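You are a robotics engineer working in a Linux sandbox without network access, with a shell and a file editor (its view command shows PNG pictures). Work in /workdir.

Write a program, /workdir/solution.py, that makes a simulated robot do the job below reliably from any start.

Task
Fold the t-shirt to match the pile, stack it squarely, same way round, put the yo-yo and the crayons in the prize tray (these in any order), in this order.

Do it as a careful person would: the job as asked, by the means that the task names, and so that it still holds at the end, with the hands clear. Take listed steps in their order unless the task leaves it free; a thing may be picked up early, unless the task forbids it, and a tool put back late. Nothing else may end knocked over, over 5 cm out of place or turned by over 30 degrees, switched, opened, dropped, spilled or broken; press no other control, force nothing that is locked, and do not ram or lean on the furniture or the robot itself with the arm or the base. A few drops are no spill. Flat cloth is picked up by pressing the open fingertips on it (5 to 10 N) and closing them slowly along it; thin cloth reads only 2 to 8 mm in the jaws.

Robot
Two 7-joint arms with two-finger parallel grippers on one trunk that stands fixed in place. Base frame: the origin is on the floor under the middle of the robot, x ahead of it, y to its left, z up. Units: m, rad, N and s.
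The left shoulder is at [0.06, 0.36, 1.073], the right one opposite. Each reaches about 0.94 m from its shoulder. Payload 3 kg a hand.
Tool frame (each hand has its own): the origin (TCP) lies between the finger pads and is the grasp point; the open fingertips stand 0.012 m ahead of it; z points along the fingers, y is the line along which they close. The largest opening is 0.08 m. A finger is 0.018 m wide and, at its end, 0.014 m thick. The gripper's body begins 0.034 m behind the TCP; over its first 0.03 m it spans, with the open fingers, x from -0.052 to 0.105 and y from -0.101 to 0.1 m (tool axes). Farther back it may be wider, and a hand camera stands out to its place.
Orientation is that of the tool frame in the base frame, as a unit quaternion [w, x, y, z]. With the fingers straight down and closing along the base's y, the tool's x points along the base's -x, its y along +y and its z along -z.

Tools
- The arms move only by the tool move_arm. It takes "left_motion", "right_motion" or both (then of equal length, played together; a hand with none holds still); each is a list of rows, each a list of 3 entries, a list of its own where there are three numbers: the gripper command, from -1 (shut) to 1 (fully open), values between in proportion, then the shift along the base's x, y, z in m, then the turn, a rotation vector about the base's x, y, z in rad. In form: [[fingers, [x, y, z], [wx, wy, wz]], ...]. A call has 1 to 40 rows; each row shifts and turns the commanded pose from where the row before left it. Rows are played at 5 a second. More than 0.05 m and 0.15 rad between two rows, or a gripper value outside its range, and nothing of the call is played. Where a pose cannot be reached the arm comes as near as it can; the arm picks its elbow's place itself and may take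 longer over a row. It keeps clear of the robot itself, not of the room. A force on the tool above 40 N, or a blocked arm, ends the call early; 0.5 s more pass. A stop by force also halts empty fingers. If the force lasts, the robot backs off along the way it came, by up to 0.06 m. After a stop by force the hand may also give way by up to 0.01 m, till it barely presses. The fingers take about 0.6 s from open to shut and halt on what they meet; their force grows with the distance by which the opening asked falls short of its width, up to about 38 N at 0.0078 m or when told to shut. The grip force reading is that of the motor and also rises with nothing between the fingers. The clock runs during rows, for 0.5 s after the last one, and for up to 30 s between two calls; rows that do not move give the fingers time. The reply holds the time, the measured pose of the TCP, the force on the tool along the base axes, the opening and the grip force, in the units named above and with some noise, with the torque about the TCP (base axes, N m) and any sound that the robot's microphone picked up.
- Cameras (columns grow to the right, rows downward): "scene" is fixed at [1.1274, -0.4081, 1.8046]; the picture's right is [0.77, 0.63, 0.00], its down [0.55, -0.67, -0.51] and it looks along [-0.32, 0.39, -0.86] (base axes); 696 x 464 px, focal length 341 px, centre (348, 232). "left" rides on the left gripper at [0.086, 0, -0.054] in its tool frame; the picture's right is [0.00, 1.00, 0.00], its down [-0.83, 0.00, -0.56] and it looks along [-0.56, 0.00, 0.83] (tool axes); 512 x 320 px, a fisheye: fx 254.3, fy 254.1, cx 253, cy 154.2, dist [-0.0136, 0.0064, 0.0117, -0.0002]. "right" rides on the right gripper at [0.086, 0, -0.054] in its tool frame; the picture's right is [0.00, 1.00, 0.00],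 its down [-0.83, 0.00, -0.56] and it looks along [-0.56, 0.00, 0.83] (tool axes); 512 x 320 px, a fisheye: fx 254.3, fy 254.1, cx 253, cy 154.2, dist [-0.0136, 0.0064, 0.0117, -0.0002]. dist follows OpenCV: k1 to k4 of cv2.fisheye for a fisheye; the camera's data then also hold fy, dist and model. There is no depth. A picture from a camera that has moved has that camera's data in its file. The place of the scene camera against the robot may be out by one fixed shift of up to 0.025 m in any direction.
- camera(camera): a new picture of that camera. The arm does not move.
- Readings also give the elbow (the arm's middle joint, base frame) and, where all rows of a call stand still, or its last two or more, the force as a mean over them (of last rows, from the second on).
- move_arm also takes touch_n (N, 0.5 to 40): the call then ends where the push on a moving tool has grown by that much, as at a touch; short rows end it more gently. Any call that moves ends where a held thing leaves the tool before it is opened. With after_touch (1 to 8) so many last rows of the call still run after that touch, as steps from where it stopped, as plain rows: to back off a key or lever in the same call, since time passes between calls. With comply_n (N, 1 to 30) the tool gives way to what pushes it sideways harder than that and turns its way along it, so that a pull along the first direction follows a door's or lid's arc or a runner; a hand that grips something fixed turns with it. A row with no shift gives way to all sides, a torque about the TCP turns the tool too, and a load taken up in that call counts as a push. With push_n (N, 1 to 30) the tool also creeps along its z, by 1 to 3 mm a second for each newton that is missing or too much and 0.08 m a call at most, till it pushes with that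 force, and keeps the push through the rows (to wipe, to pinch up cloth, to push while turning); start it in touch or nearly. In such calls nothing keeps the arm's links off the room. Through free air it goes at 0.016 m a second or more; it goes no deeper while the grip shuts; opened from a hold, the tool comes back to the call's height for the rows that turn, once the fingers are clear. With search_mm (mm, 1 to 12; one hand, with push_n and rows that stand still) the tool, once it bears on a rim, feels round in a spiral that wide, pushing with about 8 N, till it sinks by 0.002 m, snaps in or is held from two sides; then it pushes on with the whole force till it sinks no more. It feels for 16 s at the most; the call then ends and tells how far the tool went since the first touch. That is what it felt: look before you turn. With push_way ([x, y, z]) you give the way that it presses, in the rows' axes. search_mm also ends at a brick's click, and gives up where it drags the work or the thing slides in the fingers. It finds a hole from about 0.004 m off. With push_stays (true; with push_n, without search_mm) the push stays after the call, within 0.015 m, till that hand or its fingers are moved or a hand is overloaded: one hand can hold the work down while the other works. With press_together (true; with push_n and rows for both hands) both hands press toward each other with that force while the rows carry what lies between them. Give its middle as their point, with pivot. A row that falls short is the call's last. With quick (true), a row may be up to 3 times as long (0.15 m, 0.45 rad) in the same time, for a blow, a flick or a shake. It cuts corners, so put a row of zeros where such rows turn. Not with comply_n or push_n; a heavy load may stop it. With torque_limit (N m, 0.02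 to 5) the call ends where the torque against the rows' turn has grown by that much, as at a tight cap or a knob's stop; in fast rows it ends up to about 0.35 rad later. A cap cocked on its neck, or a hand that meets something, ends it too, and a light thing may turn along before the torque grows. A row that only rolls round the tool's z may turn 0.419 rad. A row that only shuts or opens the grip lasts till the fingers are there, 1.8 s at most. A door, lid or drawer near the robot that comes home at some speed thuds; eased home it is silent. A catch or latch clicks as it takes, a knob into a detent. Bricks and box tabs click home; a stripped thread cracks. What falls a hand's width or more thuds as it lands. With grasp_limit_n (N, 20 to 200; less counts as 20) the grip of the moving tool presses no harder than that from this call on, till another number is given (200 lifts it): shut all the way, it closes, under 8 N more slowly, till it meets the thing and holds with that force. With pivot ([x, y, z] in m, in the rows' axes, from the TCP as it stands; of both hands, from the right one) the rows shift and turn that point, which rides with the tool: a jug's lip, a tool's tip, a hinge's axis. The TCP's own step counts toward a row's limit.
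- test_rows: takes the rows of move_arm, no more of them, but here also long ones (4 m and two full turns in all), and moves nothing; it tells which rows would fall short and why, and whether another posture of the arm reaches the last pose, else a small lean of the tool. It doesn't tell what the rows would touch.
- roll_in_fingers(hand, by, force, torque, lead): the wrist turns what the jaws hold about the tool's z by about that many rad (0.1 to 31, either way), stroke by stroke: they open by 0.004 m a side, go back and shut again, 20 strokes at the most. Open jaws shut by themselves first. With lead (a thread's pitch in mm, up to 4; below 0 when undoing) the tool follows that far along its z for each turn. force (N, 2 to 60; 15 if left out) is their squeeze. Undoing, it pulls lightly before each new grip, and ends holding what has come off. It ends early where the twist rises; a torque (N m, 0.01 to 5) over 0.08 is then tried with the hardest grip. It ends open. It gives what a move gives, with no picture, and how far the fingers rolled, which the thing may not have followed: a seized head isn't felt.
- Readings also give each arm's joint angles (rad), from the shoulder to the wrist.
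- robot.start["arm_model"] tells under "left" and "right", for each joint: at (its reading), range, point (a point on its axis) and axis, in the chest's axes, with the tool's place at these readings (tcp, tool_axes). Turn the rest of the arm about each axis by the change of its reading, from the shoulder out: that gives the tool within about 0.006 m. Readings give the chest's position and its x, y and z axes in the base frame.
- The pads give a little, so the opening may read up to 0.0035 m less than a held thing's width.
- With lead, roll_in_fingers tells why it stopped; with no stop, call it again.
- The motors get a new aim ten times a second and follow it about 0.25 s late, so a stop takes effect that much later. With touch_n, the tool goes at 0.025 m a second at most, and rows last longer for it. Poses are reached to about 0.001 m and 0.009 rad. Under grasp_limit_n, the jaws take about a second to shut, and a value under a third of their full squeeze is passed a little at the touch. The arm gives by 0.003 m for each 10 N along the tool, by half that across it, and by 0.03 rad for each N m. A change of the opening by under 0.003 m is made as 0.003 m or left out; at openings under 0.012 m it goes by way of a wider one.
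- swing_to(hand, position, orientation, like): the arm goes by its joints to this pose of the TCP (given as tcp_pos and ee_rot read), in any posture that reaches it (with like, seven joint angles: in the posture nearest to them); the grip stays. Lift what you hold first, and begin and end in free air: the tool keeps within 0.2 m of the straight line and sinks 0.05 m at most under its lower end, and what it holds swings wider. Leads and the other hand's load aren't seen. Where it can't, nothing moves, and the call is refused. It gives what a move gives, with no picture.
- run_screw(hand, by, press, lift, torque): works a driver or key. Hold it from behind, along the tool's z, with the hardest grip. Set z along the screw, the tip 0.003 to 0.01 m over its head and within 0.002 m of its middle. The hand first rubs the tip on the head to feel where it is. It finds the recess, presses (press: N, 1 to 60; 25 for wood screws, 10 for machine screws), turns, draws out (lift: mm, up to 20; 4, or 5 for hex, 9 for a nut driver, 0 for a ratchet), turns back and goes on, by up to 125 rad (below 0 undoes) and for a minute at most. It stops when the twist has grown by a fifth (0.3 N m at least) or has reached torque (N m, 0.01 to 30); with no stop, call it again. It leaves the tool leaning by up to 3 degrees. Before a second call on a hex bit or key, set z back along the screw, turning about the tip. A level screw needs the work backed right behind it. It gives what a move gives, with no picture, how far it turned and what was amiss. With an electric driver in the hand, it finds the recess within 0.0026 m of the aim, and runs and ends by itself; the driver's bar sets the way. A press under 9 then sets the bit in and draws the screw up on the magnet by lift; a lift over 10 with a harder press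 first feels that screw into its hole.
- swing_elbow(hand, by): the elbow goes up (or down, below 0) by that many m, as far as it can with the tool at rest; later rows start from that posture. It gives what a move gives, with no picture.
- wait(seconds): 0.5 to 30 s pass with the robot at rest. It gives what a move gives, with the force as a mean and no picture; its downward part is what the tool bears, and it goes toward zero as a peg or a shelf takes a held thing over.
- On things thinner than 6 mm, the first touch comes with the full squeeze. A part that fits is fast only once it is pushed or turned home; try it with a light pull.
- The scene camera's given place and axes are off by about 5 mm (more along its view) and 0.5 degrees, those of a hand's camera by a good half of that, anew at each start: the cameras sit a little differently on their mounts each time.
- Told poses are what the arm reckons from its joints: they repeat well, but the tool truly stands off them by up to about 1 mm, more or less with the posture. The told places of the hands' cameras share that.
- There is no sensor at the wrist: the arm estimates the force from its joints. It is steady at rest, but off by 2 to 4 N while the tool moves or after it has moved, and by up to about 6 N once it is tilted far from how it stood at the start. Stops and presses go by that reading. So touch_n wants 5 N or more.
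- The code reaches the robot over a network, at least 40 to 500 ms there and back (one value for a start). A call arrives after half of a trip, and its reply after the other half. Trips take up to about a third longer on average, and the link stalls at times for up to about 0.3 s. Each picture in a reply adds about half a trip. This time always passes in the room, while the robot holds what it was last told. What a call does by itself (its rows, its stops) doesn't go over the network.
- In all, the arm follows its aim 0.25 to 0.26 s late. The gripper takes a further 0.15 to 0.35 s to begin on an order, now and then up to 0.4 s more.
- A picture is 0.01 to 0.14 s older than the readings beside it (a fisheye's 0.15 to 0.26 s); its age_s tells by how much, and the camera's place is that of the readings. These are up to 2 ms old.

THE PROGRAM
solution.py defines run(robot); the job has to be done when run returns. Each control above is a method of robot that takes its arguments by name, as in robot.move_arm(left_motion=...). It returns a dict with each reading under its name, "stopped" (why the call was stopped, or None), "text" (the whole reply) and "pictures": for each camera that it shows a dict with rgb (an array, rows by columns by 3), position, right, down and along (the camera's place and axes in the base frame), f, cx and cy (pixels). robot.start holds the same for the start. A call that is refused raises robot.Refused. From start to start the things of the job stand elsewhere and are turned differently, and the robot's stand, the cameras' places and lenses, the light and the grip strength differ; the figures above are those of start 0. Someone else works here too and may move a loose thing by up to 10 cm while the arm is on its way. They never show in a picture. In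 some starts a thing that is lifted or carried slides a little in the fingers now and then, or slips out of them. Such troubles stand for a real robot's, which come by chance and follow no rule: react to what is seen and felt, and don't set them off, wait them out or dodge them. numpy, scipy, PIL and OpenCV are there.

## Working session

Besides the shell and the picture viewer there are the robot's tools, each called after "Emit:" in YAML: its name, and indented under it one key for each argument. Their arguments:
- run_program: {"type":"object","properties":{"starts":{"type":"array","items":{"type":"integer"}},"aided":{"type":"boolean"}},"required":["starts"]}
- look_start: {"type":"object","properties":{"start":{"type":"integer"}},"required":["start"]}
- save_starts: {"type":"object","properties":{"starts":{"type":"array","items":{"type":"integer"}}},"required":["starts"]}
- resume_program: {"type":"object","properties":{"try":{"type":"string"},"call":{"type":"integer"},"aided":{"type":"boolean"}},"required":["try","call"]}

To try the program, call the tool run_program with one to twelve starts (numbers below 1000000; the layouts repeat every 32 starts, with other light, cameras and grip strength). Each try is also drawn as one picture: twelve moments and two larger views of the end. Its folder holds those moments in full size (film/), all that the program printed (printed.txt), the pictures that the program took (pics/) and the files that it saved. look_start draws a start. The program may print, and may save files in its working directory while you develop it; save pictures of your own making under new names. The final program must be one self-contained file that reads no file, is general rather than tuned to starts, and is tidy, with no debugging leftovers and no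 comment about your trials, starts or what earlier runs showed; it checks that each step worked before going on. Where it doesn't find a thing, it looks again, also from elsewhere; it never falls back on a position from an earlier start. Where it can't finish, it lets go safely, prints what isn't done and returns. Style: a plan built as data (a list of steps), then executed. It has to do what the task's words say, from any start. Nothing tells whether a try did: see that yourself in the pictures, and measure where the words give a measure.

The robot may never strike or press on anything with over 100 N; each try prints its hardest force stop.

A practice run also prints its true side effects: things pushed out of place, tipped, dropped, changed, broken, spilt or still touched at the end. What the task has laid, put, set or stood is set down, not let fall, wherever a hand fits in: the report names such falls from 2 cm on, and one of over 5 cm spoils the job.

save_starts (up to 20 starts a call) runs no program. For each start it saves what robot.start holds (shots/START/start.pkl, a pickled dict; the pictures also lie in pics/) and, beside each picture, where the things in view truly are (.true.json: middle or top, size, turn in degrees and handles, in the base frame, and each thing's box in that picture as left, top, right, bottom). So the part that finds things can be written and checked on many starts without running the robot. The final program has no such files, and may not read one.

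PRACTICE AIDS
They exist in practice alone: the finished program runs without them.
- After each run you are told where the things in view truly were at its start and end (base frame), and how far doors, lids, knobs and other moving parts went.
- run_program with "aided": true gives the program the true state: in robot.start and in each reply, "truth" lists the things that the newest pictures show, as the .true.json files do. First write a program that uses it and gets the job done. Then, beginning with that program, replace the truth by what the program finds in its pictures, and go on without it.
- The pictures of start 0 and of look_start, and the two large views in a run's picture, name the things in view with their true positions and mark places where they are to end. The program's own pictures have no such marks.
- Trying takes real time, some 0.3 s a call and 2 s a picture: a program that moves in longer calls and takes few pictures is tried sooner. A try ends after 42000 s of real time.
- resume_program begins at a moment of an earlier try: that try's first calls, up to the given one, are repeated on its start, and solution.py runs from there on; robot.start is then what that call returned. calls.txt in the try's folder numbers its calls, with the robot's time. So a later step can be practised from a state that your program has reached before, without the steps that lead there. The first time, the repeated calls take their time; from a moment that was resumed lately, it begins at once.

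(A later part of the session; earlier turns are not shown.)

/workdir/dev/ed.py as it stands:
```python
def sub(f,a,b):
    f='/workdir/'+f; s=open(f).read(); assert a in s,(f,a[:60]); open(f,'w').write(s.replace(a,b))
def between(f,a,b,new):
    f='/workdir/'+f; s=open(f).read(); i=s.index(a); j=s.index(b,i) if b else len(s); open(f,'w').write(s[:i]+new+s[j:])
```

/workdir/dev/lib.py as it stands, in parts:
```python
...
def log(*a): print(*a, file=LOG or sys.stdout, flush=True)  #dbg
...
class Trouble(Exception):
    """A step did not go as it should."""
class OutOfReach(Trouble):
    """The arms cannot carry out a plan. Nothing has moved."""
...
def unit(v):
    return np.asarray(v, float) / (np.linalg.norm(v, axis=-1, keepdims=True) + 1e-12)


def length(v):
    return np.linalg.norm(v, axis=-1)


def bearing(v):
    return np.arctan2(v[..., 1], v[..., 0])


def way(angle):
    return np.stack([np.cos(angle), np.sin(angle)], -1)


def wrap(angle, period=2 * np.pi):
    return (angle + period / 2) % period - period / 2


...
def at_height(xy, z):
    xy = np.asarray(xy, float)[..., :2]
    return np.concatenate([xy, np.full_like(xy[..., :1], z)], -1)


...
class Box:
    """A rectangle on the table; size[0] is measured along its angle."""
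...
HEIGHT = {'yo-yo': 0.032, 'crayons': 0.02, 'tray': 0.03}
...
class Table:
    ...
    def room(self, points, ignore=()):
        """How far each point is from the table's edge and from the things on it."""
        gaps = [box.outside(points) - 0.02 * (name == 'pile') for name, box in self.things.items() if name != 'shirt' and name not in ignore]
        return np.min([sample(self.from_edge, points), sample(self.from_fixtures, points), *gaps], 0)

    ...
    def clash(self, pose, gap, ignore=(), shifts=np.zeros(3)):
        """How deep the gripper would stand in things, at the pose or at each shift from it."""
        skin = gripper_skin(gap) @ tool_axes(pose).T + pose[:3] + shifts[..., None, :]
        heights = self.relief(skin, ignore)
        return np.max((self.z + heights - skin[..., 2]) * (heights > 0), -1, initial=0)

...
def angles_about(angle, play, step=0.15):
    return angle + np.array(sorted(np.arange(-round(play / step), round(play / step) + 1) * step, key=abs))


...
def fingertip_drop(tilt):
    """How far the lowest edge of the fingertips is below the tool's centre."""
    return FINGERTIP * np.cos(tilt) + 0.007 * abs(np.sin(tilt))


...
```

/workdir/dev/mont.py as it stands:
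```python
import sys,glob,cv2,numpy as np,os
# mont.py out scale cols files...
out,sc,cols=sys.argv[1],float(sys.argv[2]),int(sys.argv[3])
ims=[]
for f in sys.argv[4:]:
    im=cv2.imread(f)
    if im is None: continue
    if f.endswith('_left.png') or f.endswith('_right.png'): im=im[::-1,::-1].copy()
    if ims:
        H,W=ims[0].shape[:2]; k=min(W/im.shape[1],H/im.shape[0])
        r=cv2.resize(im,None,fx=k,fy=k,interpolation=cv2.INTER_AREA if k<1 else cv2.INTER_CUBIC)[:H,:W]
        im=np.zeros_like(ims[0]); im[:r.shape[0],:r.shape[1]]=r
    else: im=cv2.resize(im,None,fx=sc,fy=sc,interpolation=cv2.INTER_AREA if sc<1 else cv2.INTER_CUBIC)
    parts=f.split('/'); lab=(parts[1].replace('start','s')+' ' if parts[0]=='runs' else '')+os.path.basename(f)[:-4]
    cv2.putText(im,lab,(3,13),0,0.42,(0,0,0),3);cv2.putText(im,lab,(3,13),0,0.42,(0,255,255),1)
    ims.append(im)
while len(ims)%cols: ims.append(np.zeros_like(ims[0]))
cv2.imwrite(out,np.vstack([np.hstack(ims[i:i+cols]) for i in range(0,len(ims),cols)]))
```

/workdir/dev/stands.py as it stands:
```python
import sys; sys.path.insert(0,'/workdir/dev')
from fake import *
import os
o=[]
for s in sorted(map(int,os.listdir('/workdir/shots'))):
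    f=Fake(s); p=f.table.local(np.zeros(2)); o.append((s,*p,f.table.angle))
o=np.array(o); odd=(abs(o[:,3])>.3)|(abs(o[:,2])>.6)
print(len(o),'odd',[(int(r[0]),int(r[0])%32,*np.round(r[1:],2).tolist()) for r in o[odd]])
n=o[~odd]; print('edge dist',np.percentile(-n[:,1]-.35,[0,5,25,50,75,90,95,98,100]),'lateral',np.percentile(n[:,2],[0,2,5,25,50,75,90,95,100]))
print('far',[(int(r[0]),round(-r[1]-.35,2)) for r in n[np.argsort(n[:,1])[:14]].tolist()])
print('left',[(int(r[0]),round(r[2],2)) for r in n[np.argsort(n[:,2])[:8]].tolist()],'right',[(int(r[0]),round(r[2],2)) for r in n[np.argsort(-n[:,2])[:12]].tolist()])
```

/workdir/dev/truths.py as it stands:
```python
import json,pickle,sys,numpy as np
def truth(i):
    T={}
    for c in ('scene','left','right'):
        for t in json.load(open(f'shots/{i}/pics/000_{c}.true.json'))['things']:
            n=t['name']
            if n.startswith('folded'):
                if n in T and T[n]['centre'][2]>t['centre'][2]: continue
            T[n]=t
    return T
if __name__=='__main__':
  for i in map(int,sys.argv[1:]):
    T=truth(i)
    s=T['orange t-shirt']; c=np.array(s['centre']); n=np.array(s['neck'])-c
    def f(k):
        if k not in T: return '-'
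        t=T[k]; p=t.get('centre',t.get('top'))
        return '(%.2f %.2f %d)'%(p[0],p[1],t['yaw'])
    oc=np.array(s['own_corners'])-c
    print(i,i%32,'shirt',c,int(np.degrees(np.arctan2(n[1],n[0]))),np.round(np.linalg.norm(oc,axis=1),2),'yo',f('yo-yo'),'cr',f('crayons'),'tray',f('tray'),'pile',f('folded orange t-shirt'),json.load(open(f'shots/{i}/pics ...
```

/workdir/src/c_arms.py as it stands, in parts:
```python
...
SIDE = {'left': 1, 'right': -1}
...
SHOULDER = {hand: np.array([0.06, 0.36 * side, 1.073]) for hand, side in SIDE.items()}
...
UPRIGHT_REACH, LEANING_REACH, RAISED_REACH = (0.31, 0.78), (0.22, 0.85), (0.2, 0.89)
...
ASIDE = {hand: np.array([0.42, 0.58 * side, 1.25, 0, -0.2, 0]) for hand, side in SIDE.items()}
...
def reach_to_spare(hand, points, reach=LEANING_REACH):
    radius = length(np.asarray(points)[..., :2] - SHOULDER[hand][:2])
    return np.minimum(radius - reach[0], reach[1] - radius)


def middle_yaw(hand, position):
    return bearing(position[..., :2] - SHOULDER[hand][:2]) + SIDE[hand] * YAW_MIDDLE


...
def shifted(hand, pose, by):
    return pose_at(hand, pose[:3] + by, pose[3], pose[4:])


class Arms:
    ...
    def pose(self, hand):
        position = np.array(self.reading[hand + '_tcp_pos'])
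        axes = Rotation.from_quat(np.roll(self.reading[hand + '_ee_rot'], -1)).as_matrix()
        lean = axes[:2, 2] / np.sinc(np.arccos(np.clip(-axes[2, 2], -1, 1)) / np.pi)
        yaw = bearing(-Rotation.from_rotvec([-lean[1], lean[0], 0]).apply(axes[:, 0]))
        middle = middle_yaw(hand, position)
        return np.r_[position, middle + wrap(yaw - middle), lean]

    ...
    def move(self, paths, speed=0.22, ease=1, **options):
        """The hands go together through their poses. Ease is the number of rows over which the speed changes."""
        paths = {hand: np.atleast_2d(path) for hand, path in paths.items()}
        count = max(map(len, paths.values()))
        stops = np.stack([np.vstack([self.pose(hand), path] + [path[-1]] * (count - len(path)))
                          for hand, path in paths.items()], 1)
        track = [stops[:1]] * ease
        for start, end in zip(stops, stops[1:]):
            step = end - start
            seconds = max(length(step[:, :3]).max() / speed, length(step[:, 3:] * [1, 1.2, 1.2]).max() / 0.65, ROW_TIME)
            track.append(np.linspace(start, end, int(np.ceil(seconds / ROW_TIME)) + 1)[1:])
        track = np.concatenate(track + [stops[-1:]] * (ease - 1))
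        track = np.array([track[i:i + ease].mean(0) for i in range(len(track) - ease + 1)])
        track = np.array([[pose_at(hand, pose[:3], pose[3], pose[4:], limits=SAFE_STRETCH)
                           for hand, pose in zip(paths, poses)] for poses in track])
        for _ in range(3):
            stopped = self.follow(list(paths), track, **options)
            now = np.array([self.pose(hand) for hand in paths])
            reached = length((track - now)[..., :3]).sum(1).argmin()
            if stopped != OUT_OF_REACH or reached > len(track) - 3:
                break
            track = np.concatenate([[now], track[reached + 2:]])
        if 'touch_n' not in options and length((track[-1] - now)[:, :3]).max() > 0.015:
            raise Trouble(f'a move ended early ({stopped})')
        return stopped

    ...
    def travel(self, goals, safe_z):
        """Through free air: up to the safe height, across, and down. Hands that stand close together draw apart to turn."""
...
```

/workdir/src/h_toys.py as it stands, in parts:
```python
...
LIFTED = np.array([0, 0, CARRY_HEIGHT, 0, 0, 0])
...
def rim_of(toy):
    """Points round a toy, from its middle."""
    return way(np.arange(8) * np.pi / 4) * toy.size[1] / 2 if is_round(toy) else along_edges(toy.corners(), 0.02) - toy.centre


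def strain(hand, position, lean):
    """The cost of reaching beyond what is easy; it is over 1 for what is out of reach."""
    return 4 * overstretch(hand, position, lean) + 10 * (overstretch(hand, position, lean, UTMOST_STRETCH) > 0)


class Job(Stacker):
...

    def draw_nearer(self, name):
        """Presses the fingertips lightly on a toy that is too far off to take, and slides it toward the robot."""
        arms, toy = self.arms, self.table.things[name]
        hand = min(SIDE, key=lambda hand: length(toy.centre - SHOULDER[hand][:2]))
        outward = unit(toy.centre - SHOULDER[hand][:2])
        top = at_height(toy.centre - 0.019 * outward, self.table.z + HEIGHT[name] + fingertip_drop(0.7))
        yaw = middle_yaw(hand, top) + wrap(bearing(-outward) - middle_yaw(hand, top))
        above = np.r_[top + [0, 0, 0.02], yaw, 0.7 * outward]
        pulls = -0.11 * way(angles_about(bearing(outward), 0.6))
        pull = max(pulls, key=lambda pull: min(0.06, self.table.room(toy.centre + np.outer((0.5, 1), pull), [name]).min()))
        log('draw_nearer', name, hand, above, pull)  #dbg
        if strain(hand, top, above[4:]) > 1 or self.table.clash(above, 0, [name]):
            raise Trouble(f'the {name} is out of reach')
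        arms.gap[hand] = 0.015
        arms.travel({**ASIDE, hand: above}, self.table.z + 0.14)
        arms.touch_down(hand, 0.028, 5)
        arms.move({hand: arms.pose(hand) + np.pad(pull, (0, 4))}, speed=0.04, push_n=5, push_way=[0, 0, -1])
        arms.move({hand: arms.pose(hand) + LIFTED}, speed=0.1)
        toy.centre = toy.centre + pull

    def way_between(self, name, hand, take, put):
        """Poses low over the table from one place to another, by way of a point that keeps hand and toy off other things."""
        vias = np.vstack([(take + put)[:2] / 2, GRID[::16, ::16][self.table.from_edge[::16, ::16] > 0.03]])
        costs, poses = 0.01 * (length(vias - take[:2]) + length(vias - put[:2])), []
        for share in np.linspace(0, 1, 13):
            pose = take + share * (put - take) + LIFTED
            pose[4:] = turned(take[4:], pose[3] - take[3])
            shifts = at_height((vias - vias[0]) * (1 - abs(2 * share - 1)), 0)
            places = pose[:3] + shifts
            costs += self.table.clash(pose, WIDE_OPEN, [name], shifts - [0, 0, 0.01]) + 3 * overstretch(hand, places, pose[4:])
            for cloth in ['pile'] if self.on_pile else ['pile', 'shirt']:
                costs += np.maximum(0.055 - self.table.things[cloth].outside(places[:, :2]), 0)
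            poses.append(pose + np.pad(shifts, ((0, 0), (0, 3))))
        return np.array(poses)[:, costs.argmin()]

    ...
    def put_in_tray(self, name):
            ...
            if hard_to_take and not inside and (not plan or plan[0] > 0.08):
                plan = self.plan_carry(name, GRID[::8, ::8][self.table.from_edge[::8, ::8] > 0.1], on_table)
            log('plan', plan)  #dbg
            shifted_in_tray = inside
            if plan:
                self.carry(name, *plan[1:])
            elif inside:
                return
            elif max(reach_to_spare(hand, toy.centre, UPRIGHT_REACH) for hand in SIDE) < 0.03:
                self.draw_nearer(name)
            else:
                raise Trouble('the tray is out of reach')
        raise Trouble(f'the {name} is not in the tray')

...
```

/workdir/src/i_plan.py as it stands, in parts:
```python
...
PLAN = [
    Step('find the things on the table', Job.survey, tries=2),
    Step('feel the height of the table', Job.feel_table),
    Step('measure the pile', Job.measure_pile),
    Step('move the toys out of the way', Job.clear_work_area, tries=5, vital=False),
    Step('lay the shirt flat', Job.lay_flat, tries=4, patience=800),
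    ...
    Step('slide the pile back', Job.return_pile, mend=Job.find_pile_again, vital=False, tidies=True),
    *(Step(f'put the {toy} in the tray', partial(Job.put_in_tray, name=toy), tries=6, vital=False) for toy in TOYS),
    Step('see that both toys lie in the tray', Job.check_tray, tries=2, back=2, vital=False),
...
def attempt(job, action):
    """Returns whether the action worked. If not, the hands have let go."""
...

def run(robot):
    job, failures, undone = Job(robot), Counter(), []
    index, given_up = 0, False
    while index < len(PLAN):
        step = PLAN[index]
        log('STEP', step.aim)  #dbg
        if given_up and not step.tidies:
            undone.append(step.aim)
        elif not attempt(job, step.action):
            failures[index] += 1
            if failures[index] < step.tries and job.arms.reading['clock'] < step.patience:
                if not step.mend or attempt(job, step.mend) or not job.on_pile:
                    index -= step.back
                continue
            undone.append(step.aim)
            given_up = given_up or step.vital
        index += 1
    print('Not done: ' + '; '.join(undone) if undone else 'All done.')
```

View /workdir/tmp/m.png

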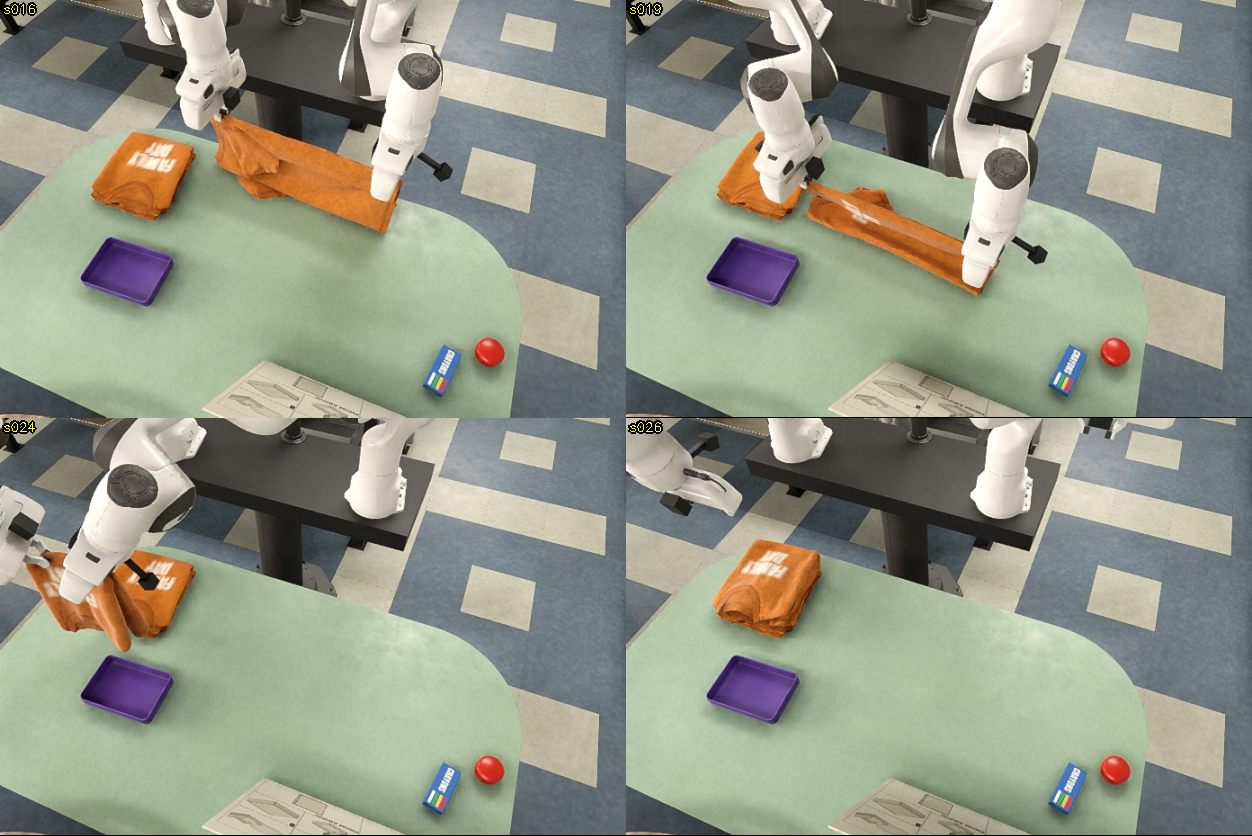

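```bash
cd /workdir && cat > tmp/e1.py <<'EOF'
import sys; sys.path.insert(0,'/workdir/dev')
from ed import *
between('src/h_toys.py',"    def draw_nearer(self, name):","    def way_between(",'''    def draw_nearer(self, name):
        """Presses the fingertips lightly on a toy that cannot be taken where it lies, and slides it toward the robot."""
        arms, table, toy = self.arms, self.table, self.table.things[name]
        hand = min(SIDE, key=lambda hand: length(toy.centre - SHOULDER[hand][:2]))
        outward, middle = unit(toy.centre - SHOULDER[hand][:2]), middle_yaw(hand, toy.centre)
        spots = toy.centre + np.vstack([[0, 0], rim_of(Box(toy.centre, toy.size - 0.03, toy.angle))])
        presses = [np.r_[spot, table.z + HEIGHT[name] + fingertip_drop(tilt), middle + wrap(bearing(-outward) - middle), tilt * outward]
                   for tilt in (0.7, 0.82) for spot in spots]
        press = min(presses, key=lambda pose: strain(hand, pose[:3], pose[4:]) + length(pose[:2] - toy.centre) + 0.3 * length(pose[4:]))
        pulls = at_height(-0.11 * way(angles_about(bearing(outward), 0.6)), 0)
        pull = max(pulls, key=lambda pull: min(0.06, table.room(toy.centre + np.outer((0.5, 1), pull[:2]), [name]).min())
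                   - 5 * table.clash(press, 0, [name], np.outer((0.5, 1), pull)).max())
        log('draw_nearer', name, hand, press, pull)  #dbg
        if strain(hand, press[:3], press[4:]) > 1 or table.clash(press, 0, [name]):
            raise OutOfReach(f'no hand gets at the {name}')
        arms.gap[hand] = 0.015
        arms.travel({**ASIDE, hand: shifted(hand, press, [0, 0, 0.02])}, table.z + 0.14)
        if not arms.move({hand: press - [0, 0, 0.008, 0, 0, 0]}, speed=0.008, touch_n=5):
            raise Trouble(f'the fingers did not meet the {name}')
        arms.move({hand: arms.pose(hand) + np.pad(pull, (0, 3))}, speed=0.04, push_n=5, push_way=[0, 0, -1])
        arms.move({hand: arms.pose(hand) + LIFTED}, speed=0.1)
        toy.centre = toy.centre + pull[:2]

''')
sub('src/c_arms.py',"if 'touch_n' not in options and length","if not options and length")
sub('src/h_toys.py',"""            elif max(reach_to_spare(hand, toy.centre, UPRIGHT_REACH) for hand in SIDE) < 0.03:
                self.draw_nearer(name)
            else:
                raise Trouble('the tray is out of reach')""","""            elif hard_to_take:
                self.draw_nearer(name)
            else:
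                raise OutOfReach('the tray is out of reach')""")
sub('src/i_plan.py',"name=toy), tries=6","name=toy), tries=8")
between('src/i_plan.py',"def run(robot):",None,'''def run(robot):
    job, failures, done = Job(robot), Counter(), {}
    index, given_up = 0, False
    while index < len(PLAN):
        step = PLAN[index]
        log('STEP', step.aim)  #dbg
        done[step.aim] = (step.tidies or not given_up) and attempt(job, step.action)
        if not done[step.aim] and (step.tidies or not given_up):
            failures[index] += 1
            if failures[index] % step.tries and job.arms.reading['clock'] < step.patience:
                if not step.mend or attempt(job, step.mend) or not job.on_pile:
                    index -= step.back
                continue
            given_up = given_up or step.vital
        index += 1
    undone = [aim for aim in done if not done[aim]]
    print('Not done: ' + '; '.join(undone) if undone else 'All done.')
''')
EOF
python3 tmp/e1.py && python3 dev/build.py lib && python3 dev/build.py && cat dev/build.py && cat dev/fake.py && python3 dev/stands.py | tail -30
```

```text
import glob,sys,re
# build.py [final] [extra files...]
args=sys.argv[1:]; final='final' in args; extra=[a for a in args if a.endswith('.py')]
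src=''.join(open(f).read() for f in sorted(glob.glob('src/*.py'))+extra)
if final:
    src=''.join(l for l in src.splitlines(True) if not l.rstrip().endswith('#dbg'))
open('dev/lib.py' if 'lib' in args else 'solution.py','w').write(src.rstrip()+'\n')
"""kinematic stand-in with painted pictures and a geometric cloth, to catch coding errors and check planning on all stands"""
import numpy as np,pickle,cv2
from scipy.spatial.transform import Rotation as R
import lib
from lib import *
from truths import truth
COL={'table':(130,175,135),'cloth':(205,115,45),'yo-yo':(200,35,35),'crayons':(30,90,190),'tray':(110,50,170),'white':(225,225,225)}
MAT=np.stack(np.meshgrid(np.arange(-.47,.01,.003),np.arange(-.27,.27,.003)),-1).reshape(-1,2)
MAT=MAT[[cv2.pointPolygonTest(np.float32(PATTERN),p.tolist(),False)>0 for p in MAT]]
PRINT=(np.abs(MAT-PRINT_MIDDLE)<[.035,.06]).all(1)
class Fake:
    class Refused(Exception): pass
    def __init__(s,start):
        s.start=pickle.load(open(f'/workdir/shots/{start}/start.pkl','rb')); s.d=dict(s.start); T=truth(start); rng=np.random.default_rng(start)
        P=lambda k:np.array(T[k].get('centre',T[k].get('top'))[:2]); A=lambda k:np.radians(T[k]['yaw']); F='folded orange t-shirt'; L='pizza box leaflet'; H='orange t-shirt'
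        s.zt=T['yo-yo']['foot_top_z'][0]
        pairs=[(P(H),(-.135,.36)),(P('tray'),(.15,-.3))]+([(P(F),(-.16,-.33))] if F in T else [])+([(P(L),(.255,.33))]*3 if L in T else [])
        a,b=(np.array(x) for x in zip(*pairs)); ang=np.angle(((a-a.mean(0))@[1,1j]*np.conj((b-b.mean(0))@[1,1j])).sum())
        s.table=Box(a.mean(0)-turned(b.mean(0),ang),np.array([.7,1.2]),ang)
        s.th={'yo-yo':Box(P('yo-yo'),np.array([.054,.054]),0),'crayons':Box(P('crayons'),np.array([.092,.04]),A('crayons')),'tray':Box(P('tray'),np.array([.17,.12]),A('tray')),
              'pile':Box(P(F),np.array([.244,.215]),A(F)+np.pi/2) if F in T else Box(s.table.place([-.16,rng.uniform(-.38,-.28)]),np.array([.244,.215]),ang+rng.uniform(-.25,.25))}
        s.leaf=Box(s.table.place([.255,.33]),np.array([.193,.42]),ang)
        while min(s.leaf.outside(s.th[k].corners()).min() for k in TOYS)<.03: s.leaf.centre=s.leaf.centre+.005*way(ang)
        tip=np.array(T[H]['own_corners'][3][:2]); s.xy=P(H)+turned(MAT-[-.2,0],0)*.25; k=length(MAT-SLEEVE)<.15
        s.xy[k]=tip+turned(MAT[k]-SLEEVE,bearing(tip-P(H))-1.45)*.7
        s.state='heap'; s.up=False; s.held={}; s.toy={}; s.top=0; s.events=[]; s.rel={}; s.side=1
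    def floor(s,p): return s.zt+.041*(s.th['pile'].outside(p[:2])<0)
    def wait(s,seconds): return s.d
    def move_arm(s,touch_n=None,grasp_limit_n=None,push_n=None,push_way=None,**kw):
        d=s.d=dict(s.d,stopped=None,text=''); assert len({len(v) for v in kw.values()})==1
        for k,rows in kw.items():
            h=k[:-7]; p=np.array(d[h+'_tcp_pos']); r=R.from_quat(np.roll(d[h+'_ee_rot'],-1)); assert 1<=len(rows)<=40
            for g,dp,dr in rows[:6] if touch_n==5 and len(kw)==2 else rows:
                assert np.linalg.norm(dp)<=0.05 and np.linalg.norm(dr)<=0.15,(dp,dr)
                p=p+dp; r=R.from_rotvec(dr)*r
                if h in s.held: s.top=max(s.top,p[2]-s.zt)
                for n in TOYS:
                    if push_n and length(s.th[n].centre-p[:2])<.04: s.th[n].centre=s.th[n].centre+dp[:2]
                if touch_n==18:
                    b=s.th['pile']
                    if b.outside((p-dp)[:2])<.0105+.012*length(r.as_matrix()[:2,2]):
                        t=r.as_matrix()[:2,1]; slip=(.9 if length(r.as_matrix()[:2,2])>.35 else .3)*((p[:2]+turned(b.centre-(p-dp)[:2],dr[2])-b.centre)@t)*t
                        f=lambda q:p[:2]+turned(q-(p-dp)[:2],dr[2])-slip
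                        if b.outside(s.xy.mean(0))<0: s.xy=f(s.xy)
                        b.centre=f(b.centre); b.angle+=dr[2]
                elif touch_n and p[2]<s.floor(p)+0.012: p[2]=s.floor(p)+0.012; d['stopped']='touch'; break
            yaw=bearing(r.as_matrix()[:,1]); w=(g+1)*.04
            if g==-1 and h not in s.held and h not in s.toy and grasp_limit_n:
                n=[n for n in TOYS if length(s.th[n].centre-p[:2])<.028]
                if n: s.toy[h]=(n[0],s.th[n[0]].angle-yaw)
                elif length(s.xy-p[:2]).min()<.01: s.held[h]=(p[:2],yaw)
                else: s.events.append('miss')
            if h in s.toy:
                n,a=s.toy[h]; s.th[n].centre=p[:2]; s.th[n].angle=a+yaw; w=max(w,s.th[n].size[1])
                if g>-1: del s.toy[h]; s.events.append('%s%s%.0f'%(n[0],h[0],1e3*(p[2]-s.zt)))
            if h in s.held:
                w=max(w,.006 if s.state=='strip' else .003)
                if s.state=='heap' and s.top>.4 and p[2]<s.zt+.06:
                    u=unit(np.array(rows[len(rows)//2][1][:2])); m=turned(MAT-SLEEVE,-bearing(SLEEVE-HEM*[1,-1])); m[:,1]=np.clip(m[:,1],-.08,.08)
                    s.xy=p[:2]+turned(m*[.97,1]+[.02,0],bearing(u)); s.state='cone'; s.held[h]=(p[:2],yaw)
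                if g>-1: s.rel[h]=(*s.held.pop(h),p[:2],yaw)
            d[h+'_tcp_pos']=p.tolist(); d[h+'_ee_rot']=np.roll(r.as_quat(),1).tolist(); d[h+'_gripper_width']=w
        if s.rel and not s.held: s.released(list(s.rel.values())); s.rel={}; s.top=0
        d['clock']+=0.7+0.2*len(rows)
        return d
    def released(s,G):
        a=np.array([g[0] for g in G]); b=np.array([g[2] for g in G])
        if len(G)==1:
            if s.state=='bundle' and s.top>.2:
                u=unit(s.xy.mean(0)-a[0]); n=turned(u,np.pi/2); s.xy-=2*np.outer((s.xy-a[0])@n,n); s.up=True; s.state='turned'
            s.xy=b[0]+turned(s.xy-a[0],G[0][3]-G[0][1]); s.events.append('one')
        elif s.top<.2 and s.state!='turned':
            n=turned(unit(a[1]-a[0]),np.pi/2); n*=np.sign((s.xy.mean(0)-a[0])@n); e=np.minimum((s.xy-a[0])@n,0); s.xy-=2*np.outer(e,n); s.state={'flat':'side','side':'strip'}.get(s.state,s.state); s.events.append(s.state)
        else:
            src=s.xy
            if s.state in('cone','diag','flat'):
                a=np.array([MAT[(length(s.xy-q)+(0 if s.state=='cone' else s.under)).argmin()] for q in a]); src=MAT
            m=turned(src-a[0],-bearing(a[1]-a[0])); s.under=m[:,1]*np.sign(m[PRINT,1].mean())<-.01; ang=bearing(b[1]-b[0])
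            m[:,1]=(np.abs(m[:,1])-.015)*np.sign(turned(s.last-b[0],-ang)[1]); s.xy=b[0]+turned(m,ang)
            s.state={'cone':'diag','diag':'flat','strip':'turned'}.get(s.state,s.state); s.up=True; s.events.append(s.state)
        bad=[n for n,b in [*s.th.items(),('leaf',s.leaf)] if b.outside(s.xy).min()<-.008 and not(n=='pile' and s.state=='turned')]+['edge']*int(s.table.outside(s.xy).max()>.03)
        if bad: s.events[-1]+='!'+'+'.join(bad)
    def test_rows(s,**kw):
        for rows in kw.values():
            assert len(rows)<=40 and sum(np.linalg.norm(r[1]) for r in rows)<4 and sum(np.linalg.norm(r[2]) for r in rows)<12.5
        assert len({len(v) for v in kw.values()})==1
        T=[np.array(s.d[k[:-7]+'_tcp_pos'])+np.cumsum([r[1] for r in rows],0) for k,rows in kw.items()]; s.last=np.mean([t[-5,:2] for t in T],0)
        return {'text':'every row is in reach'}
    def camera(s,camera):
        shot=dict(s.start['pictures'][camera])
        if camera=='scene': return {'pictures':{'scene':shot}}
        M=R.from_quat(np.roll(s.d[camera+'_ee_rot'],-1)).as_matrix()
        shot.update(position=s.d[camera+'_tcp_pos']+M@CAMERA_PLACE,right=M[:,1],down=M@unit([-.83,0,-.56]),along=M@unit([-.56,0,.83]))
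        pic=Picture(shot); im=np.full((320,512,3),150,np.uint8); px=lambda p:np.int32(np.rint(np.stack(pic.pixels(p),-1)))
        def poly(c,z,k): cv2.fillPoly(im,[px(at_height(along_edges(c,.01),s.zt+z))],COL[k])
        poly(s.table.corners(),0,'table'); poly(s.leaf.corners(),0,'white')
        for n,b in reversed(s.th.items()):
            for z in np.linspace(0,HEIGHT.get(n,.041),4): poly(b.centre+.027*way(np.arange(16)*np.pi/8) if n=='yo-yo' else b.corners(),z,'cloth' if n=='pile' else n)
        b=s.th['pile']; poly(Box(b.place([-.035,0]),np.array([.07,.12]),b.angle).corners(),.041,'white')
        pts=np.c_[s.table.place(np.clip(s.table.local(s.xy),-s.table.size/2-.005,s.table.size/2+.005)),s.zt+.004+.049*(b.outside(s.xy)<0)]
        for k,sel in (('cloth',slice(None)),('white',PRINT&s.up)):
            m=np.zeros((320,512),np.uint8); q=px(pts[sel]); q=q[(q>=0).all(1)&(q<[512,320]).all(1)]; m[q[:,1],q[:,0]]=1
            im[cv2.morphologyEx(m,cv2.MORPH_CLOSE,np.ones((5,5)))>0]=COL[k]
        im[255:,110:145]=im[255:,360:395]=225
        return {'pictures':{camera:dict(shot,rgb=im)}}
192 odd [(5, 5, 0.56, 0.73, 2.52), (69, 5, 0.61, 0.78, -2.98), (97, 1, -0.81, -0.12, 0.7), (101, 5, 0.56, 0.73, 2.52), (165, 5, 0.56, 0.73, 2.52), (208, 16, 0.59, 0.82, -3.11), (321, 1, -0.81, -0.12, 0.7), (325, 5, 0.61, 0.78, -2.98), (353, 1, -0.81, -0.12, 0.7), (357, 5, 0.61, 0.78, -2.98)]
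edge dist [0.176 0.199 0.233 0.266 0.329 0.374 0.41  0.457 0.497] lateral [-0.291 -0.248 -0.189  0.061  0.16   0.243  0.368  0.415  0.527]
far [(202, 0.5), (362, 0.5), (96, 0.49), (0, 0.48), (358, 0.44), (6, 0.44), (326, 0.44), (330, 0.44), (34, 0.41), (98, 0.41), (104, 0.41), (328, 0.41), (66, 0.41), (55, 0.41)]
left [(46, -0.29), (55, -0.29), (359, -0.25), (7, -0.25), (103, -0.25), (71, -0.25), (320, -0.23), (33, -0.22)] right [(360, 0.53), (72, 0.52), (40, 0.47), (336, 0.44), (48, 0.44), (368, 0.43), (304, 0.43), (16, 0.43), (331, 0.42), (107, 0.42), (363, 0.42), (133, 0.4)]
```

```bash
cd /workdir; python3 - <<'EOF'
import sys; sys.path.insert(0,'dev')
from truths import truth
import numpy as np
for s in (5,69,208,97):
    T=truth(s); print(s,{k:(np.round(v.get('centre',v.get('top')),2).tolist(),v.get('yaw')) for k,v in T.items()})
EOF
python3 dev/mont.py tmp/m.png 0.9 2 shots/{5,69,208,97}/pics/000_scene.png
```

```text
5 {'orange t-shirt': ([0.75, -0.09, 0.76], None), 'yo-yo': ([0.74, 0.05, 0.75], 29.0), 'tray': ([0.92, 0.59, 0.74], 32.0), 'crayons': ([0.6, -0.02, 0.74], 44.0), 'pizza box leaflet': ([0.5, 0.15, 0.86], 51.0)}
69 {'orange t-shirt': ([0.64, 0.52, 0.77], None), 'yo-yo': ([0.53, 0.62, 0.76], 74.0), 'tray': ([0.28, 1.13, 0.75], 77.0), 'crayons': ([0.48, 0.46, 0.76], 89.0), 'pizza box leaflet': ([0.29, 0.51, 0.88], 96.0)}
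208 {'orange t-shirt': ([0.71, 0.52, 0.76], None), 'yo-yo': ([0.5, 0.58, 0.75], -26.0), 'tray': ([0.42, 1.12, 0.74], 118.0), 'crayons': ([0.59, 0.34, 0.74], 87.0), 'pizza box leaflet': ([0.31, 0.5, 0.87], 94.0)}
97 {'orange t-shirt': ([0.2, 0.79, 0.76], None), 'yo-yo': ([0.45, 0.84, 0.75], 39.0), 'tray': ([0.87, 0.45, 0.74], -54.0), 'crayons': ([0.39, 0.91, 0.75], 100.0), 'folded orange t-shirt': ([0.62, 0.3, 0.77], -41.0)}
```

View /workdir/tmp/m.png

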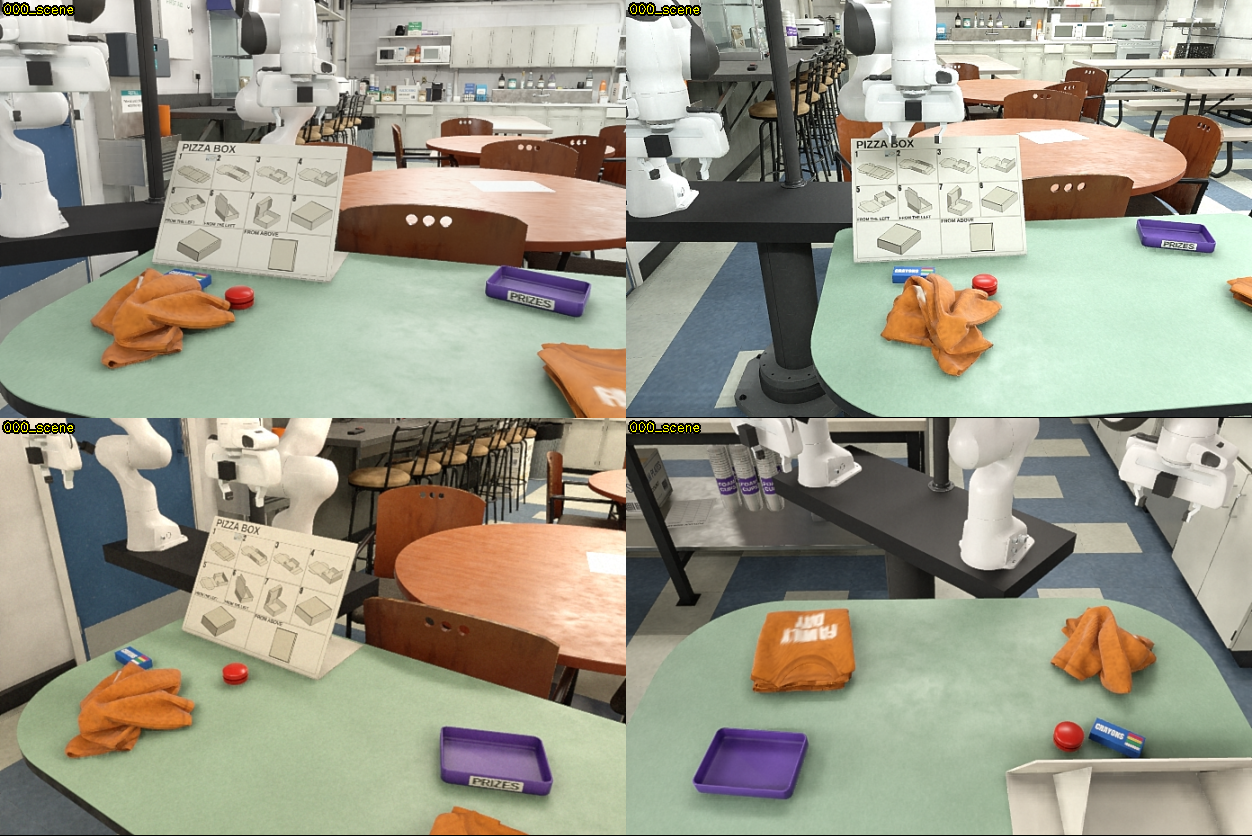

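```bash
cd /workdir && cat dev/hang.py dev/res.py; for s in $(seq 212 223); do echo $s $(grep -h "   strip" runs/031_start$s/log.txt | sed 's/np.float64//g; s/.*size=array//' | cut -c1-200) $(grep -h excess runs/031_start$s/log.txt | cut -c1-17); sed -n '/STEP fold the shirt in/,/STEP see/p' runs/031_start$s/log.txt | grep " pinch" | tail -1 | sed 's/ q\[[^]]*\]//g; s/ F\[[^]]*\]//g' | cut -c30-; done; python3 dev/res.py 031 0.9 >/dev/null
```

```text
"""strip just before stacking, the hanging snapshot, and the final close-up"""
import sys,re,glob,pickle
sys.path.insert(0,'/workdir/dev')
from lib import *
rows=[]
for s in sys.argv[2:]:
    d='/workdir/runs/%s_start%s'%(sys.argv[1],s); t=open(d+'/log.txt').read(); i=t.index('STEP fold the shirt in half'); a=re.findall(r'p(\d\d\d)_',t[:i])[-1]; n=int(a)+1
    L=[l for l in t[i:].split('\n') if ' lift_and_l' in l or ' pinch ' in l]; k=[j for j,l in enumerate(L) if 'lift' in l][0]; o=[]
    for l in L[k-1:k+2]:
        P=[np.array(x.split(),float) for x in re.findall(r' [lr] \[([^\]]*)\]',l)]; u=unit((P[1]-P[0])[:2]); F=[np.array(x.split(','),float) for x in re.findall(r'F\[([^\]]*)\]',l)]
        o.append('d%.3f in %.2f %.2f fw %.2f %.2f F%.0f %.0f|'%(length((P[1]-P[0])[:2]),P[0][4:]@u,-P[1][4:]@u,P[0][4:]@turned(u,1.57),P[1][4:]@turned(u,1.57),F[0][:2]@u,-F[1][:2]@u))
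    print(s,*o)
    im=cv2.imread(d+'/s%03d.png'%n); f=np.float32(im)+4; m=np.uint8((np.log(f[...,2]/f[...,0])>1.1)&(np.log(f[...,1]**2/f[...,0]/f[...,2])>0)); m[330:]=0; c=np.median(np.argwhere(cv2.erode(m,np.ones((5,5)))),0)
    rows.append(np.vstack([cv2.imread(d+'/o%s.png'%a)[40:200],cv2.resize(cv2.getRectSubPix(im,(150,150),(c[1],c[0]-15)),(300,300),interpolation=2)])); cv2.putText(rows[-1],s,(2,14),0,.5,(0,255,255))
cv2.imwrite('/workdir/tmp/m.png',np.hstack(rows[:5]))
import subprocess,re,sys,glob
# res.py batch scale [starts]: strip and result pictures, with the waist pinch's readings
b,sc=sys.argv[1:3]; fs=[]
for s in sys.argv[3:] or sorted((d.split('start')[1] for d in glob.glob('runs/%s_start*'%b)),key=int):
    d='runs/%s_start%s'%(b,s); last=None; n=[]; out=[]
    for l in open(d+'/log.txt'):
        m=re.search(r' p(\d{3})_',l)
        if m: last=m.group(1)
        if l.startswith(('   strip','final')):
            n.append(last)
            if len(n)<3: out.append(re.sub(r'np.float64|[(),]','',l[l.index('widths') if 'strip' in l else 0:]).strip())
        if len(n)==1 and re.search(' (pinch|lift_and_l) ',l): out.append('/'.join(re.findall(r' w([\d.]+)',l) if 'lift' in l else re.findall(r'([-\d.]+)\] w',l)))
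    print(s,*out)
    if n: fs+=[d+'/o%s.png'%k for k in (n+n)[:2]]
subprocess.run(['python3','dev/mont.py','tmp/m.png',sc,'6']+fs)
212 ([0.489, 0.218]), angle=(-1.7580638312372583)) widths [(0.202), (0.193), (0.195), (0.201), (0.217)] print [ 0.263 -0.001] 0.091 0.108 excess -0.0119
 r [ 0.488  0.125  0.756 -0.184  0.398 -0.071] w4.8  
213 ([0.487, 0.206]), angle=(-1.6273590558129392)) widths [(0.195), (0.195), (0.194), (0.199), (0.202)] print [0.262 0.005] 0.093 0.103 excess -0.0168
 l [ 0.655 -0.002  0.762 -3.197 -0.4    0.025] w5.8 r [ 0.538  0.005  0.761 -0.053  0.404 -0.021] w5.5  
214 ([0.494, 0.21 ]), angle=(-1.7340602946659465)) widths [(0.201), (0.196), (0.2), (0.205), (0.208)] print [ 0.265 -0.003] 0.096 0.105 excess -0.0106
 l [ 0.581 -0.011  0.753 -3.305 -0.388  0.068] w5.9 r [ 0.459  0.009  0.753 -0.163  0.396 -0.067] w5.6  
215 ([0.494, 0.197]), angle=(-1.655295895750391)) widths [(0.196), (0.186), (0.178), (0.179), (0.18)] print [ 0.265 -0.014] 0.086 0.098 excess -0.0231
 l [ 0.666  0.286  0.757 -3.221 -0.4    0.034] w5.8 r [0.564 0.294 0.757 0.287 0.399 0.115] w6.1  
216 ([0.489, 0.21 ]), angle=(-1.6706851926161026)) widths [(0.203), (0.199), (0.198), (0.201), (0.208)] print [ 0.262 -0.001] 0.096 0.105 excess -0.0126
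 r [ 0.556  0.094  0.763 -0.102  0.397 -0.032] w5.1  
217 ([0.487, 0.219]), angle=(-1.8899294914706077)) widths [(0.206), (0.193), (0.187), (0.202), (0.217)] print [0.262 0.003] 0.087 0.108 excess -0.0308
 l [ 0.567  0.025  0.753 -3.465 -0.365  0.125] w5.9 r [ 0.46   0.061  0.753 -0.318  0.383 -0.116] w5.9  
218 ([0.492, 0.218]), angle=(-1.752710962498085)) widths [(0.21), (0.202), (0.199), (0.204), (0.214)] print [0.264 0.003] 0.097 0.108 excess -0.0117
 l [ 0.541 -0.021  0.763 -3.321 -0.39   0.074] w6.2 r [ 0.42   0.003  0.763 -0.174  0.4   -0.071] w6.4  
219 ([0.48 , 0.202]), angle=(-1.4348285229379407)) widths [(0.188), (0.187), (0.187), (0.193), (0.2)] print [0.258 0.001] 0.091 0.1 excess -0.0220
 l [ 0.511 -0.006  0.766 -3.003 -0.387 -0.065] w5.9 r [ 0.405 -0.018  0.767  0.137  0.402  0.056] w7.4  
220 ([0.484, 0.215]), angle=(-1.6426642710633659)) widths [(0.194), (0.191), (0.191), (0.207), (0.215)] print [ 0.26 -0.002] 0.092 0.107 excess -0.0188
 l [ 0.603  0.003  0.752 -3.213 -0.394  0.024] w5.9 r [ 0.489  0.013  0.753 -0.069  0.404 -0.028] w6.7  
221 ([0.481, 0.217]), angle=(-1.7864926131316874)) widths [(0.2), (0.192), (0.191), (0.201), (0.216)] print [0.258 0.004] 0.093 0.107 excess -0.0223
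 r [ 0.492  0.152  0.761 -0.219  0.39  -0.087] w6.5  
222 ([0.491, 0.213]), angle=(-1.7369565708536372)) widths [(0.205), (0.204), (0.204), (0.206), (0.213)] print [0.263 0.001] 0.099 0.107 excess -0.0052
 l [ 0.58  -0.005  0.757 -3.303 -0.397  0.06 ] w5.8 r [ 0.455  0.016  0.757 -0.166  0.399 -0.063] w6.3  
223 ([0.487, 0.202]), angle=(-1.5892661373491872)) widths [(0.188), (0.185), (0.19), (0.193), (0.2)] print [ 0.262 -0.003] 0.089 0.1 excess -0.0199
 l [ 0.563 -0.032  0.759 -3.164 -0.39   0.01 ] w6.2 r [ 0.449 -0.029  0.758 -0.025  0.405 -0.007] w9.0  
```

View /workdir/tmp/m.png

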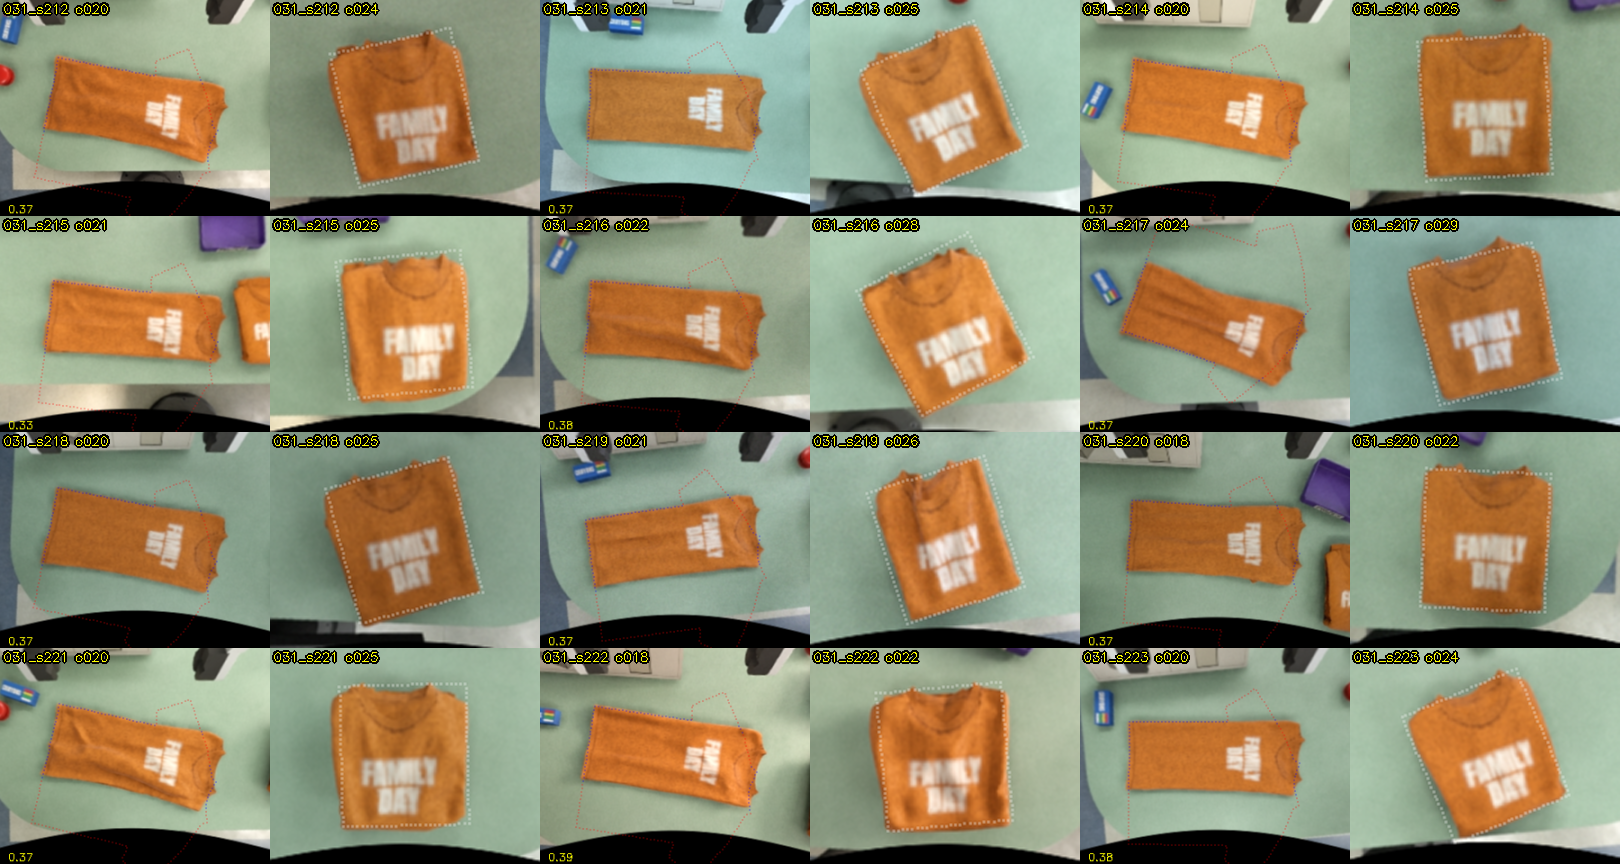

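```bash
cd /workdir && python3 dev/hang.py 026 200 201 203 204 205 206 207 209 210 211; python3 dev/hang.py 031 219 223 214 217 222 212 213 215 216 218 220 221;  for s in 200 201 203 204 205 206 207 209 210 211; do echo $s $(grep -h "^final" runs/026_start$s/log.txt | head -1 | sed 's/.*widths//') $(grep -h "   strip" runs/026_start$s/log.txt | sed 's/np.float64//g; s/.*widths//' | cut -c1-50); done
```

```text
200 d0.121 in 0.37 0.37 fw 0.15 0.13 F1 1| d0.130 in 0.78 0.77 fw 0.14 0.15 F0 -1| d0.128 in 0.38 0.38 fw 0.15 0.14 F-0 1|
201 d0.113 in 0.40 0.41 fw 0.01 -0.01 F2 -1| d0.122 in 0.80 0.80 fw -0.01 0.01 F-1 2| d0.121 in 0.40 0.40 fw 0.01 -0.01 F1 1|
203 d0.124 in 0.40 0.41 fw 0.01 -0.01 F-0 -1| d0.132 in 0.80 0.80 fw -0.01 0.01 F3 6| d0.131 in 0.40 0.40 fw 0.01 0.00 F3 5|
204 d0.108 in 0.38 0.40 fw 0.14 -0.01 F2 1| d0.117 in 0.77 0.80 fw 0.13 0.01 F-1 1| d0.114 in 0.37 0.40 fw 0.15 0.00 F-0 2|
205 d0.128 in 0.40 0.40 fw 0.01 -0.01 F1 -2| d0.138 in 0.80 0.80 fw 0.00 0.00 F4 3| d0.137 in 0.41 0.41 fw -0.00 -0.04 F4 1|
206 d0.128 in 0.39 0.40 fw -0.00 -0.00 F-2 1| d0.136 in 0.81 0.79 fw -0.00 0.01 F1 2| d0.134 in 0.40 0.41 fw -0.00 0.01 F2 1|
207 d0.119 in 0.39 0.40 fw 0.01 -0.01 F0 1| d0.127 in 0.80 0.80 fw 0.00 0.00 F1 3| d0.126 in 0.41 0.40 fw 0.00 0.00 F1 2|
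209 d0.116 in 0.39 0.30 fw 0.01 -0.27 F2 2| d0.125 in 0.81 0.69 fw 0.01 -0.28 F-2 1| d0.124 in 0.40 0.30 fw 0.00 -0.26 F1 2|
210 d0.117 in 0.39 0.40 fw -0.00 -0.00 F-0 2| d0.124 in 0.81 0.80 fw -0.01 0.01 F-1 0| d0.124 in 0.40 0.40 fw 0.01 -0.00 F2 1|
211 d0.108 in 0.37 0.30 fw -0.13 -0.27 F3 4| d0.115 in 0.73 0.64 fw -0.14 -0.27 F1 3| d0.115 in 0.77 0.70 fw -0.15 -0.27 F2 4|
219 d0.107 in 0.39 0.41 fw 0.02 -0.01 F-2 2| d0.117 in 0.62 0.61 fw -0.01 0.00 F2 1| d0.116 in 0.41 0.40 fw -0.01 0.00 F1 1|
223 d0.114 in 0.39 0.41 fw 0.00 -0.00 F1 -1| d0.124 in 0.63 0.62 fw -0.00 0.01 F1 3| d0.123 in 0.41 0.40 fw -0.01 -0.00 F3 -1|
214 d0.124 in 0.39 0.40 fw -0.00 0.00 F-1 -0| d0.132 in 0.63 0.62 fw -0.01 0.01 F1 4| d0.133 in 0.40 0.44 fw 0.01 -0.11 F1 3|
217 d0.113 in 0.39 0.40 fw -0.00 -0.01 F0 -1| d0.123 in 0.63 0.62 fw 0.00 0.01 F-5 -0| d0.121 in 0.40 0.40 fw -0.00 -0.00 F-1 -1|
222 d0.127 in 0.40 0.40 fw 0.01 -0.00 F-0 -0| d0.137 in 0.62 0.61 fw -0.01 0.02 F0 3| d0.136 in 0.40 0.47 fw -0.00 -0.13 F1 3|
200 [0.204 0.213 0.222] [(0.198), (0.195), (0.198), (0.206), (0.216)] pri
201 [0.195 0.202 0.203] [(0.201), (0.195), (0.189), (0.197), (0.212)] pri
203 [0.196 0.203 0.209] [(0.2), (0.2), (0.201), (0.199), (0.206)] print [
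204 [0.192 0.201 0.199] [(0.196), (0.188), (0.188), (0.191), (0.196)] pri
205 [0.204 0.208 0.219] [(0.21), (0.208), (0.205), (0.208), (0.218)] prin
206 [0.199 0.205 0.211] [(0.212), (0.205), (0.203), (0.2), (0.203)] print
207 [0.197 0.198 0.206] [(0.191), (0.193), (0.194), (0.198), (0.208)] pri
209 [0.192 0.199 0.208] [(0.195), (0.194), (0.196), (0.198), (0.204)] pri
210 [0.205 0.211 0.214] [(0.205), (0.198), (0.195), (0.2), (0.214)] print
211 [0.194 0.207 0.208] [(0.194), (0.19), (0.185), (0.187), (0.191)] prinTraceback (most recent call last):
  File "/workdir/dev/hang.py", line 10, in <module>
    P=[np.array(x.split(),float) for x in re.findall(r' [lr] \[([^\]]*)\]',l)]; u=unit((P[1]-P[0])[:2]); F=[np.array(x.split(','),float) for x in re.findall(r'F\[([^\]]*)\]',l)]
                                                                                        ~^^^
IndexError: list index out of range
```

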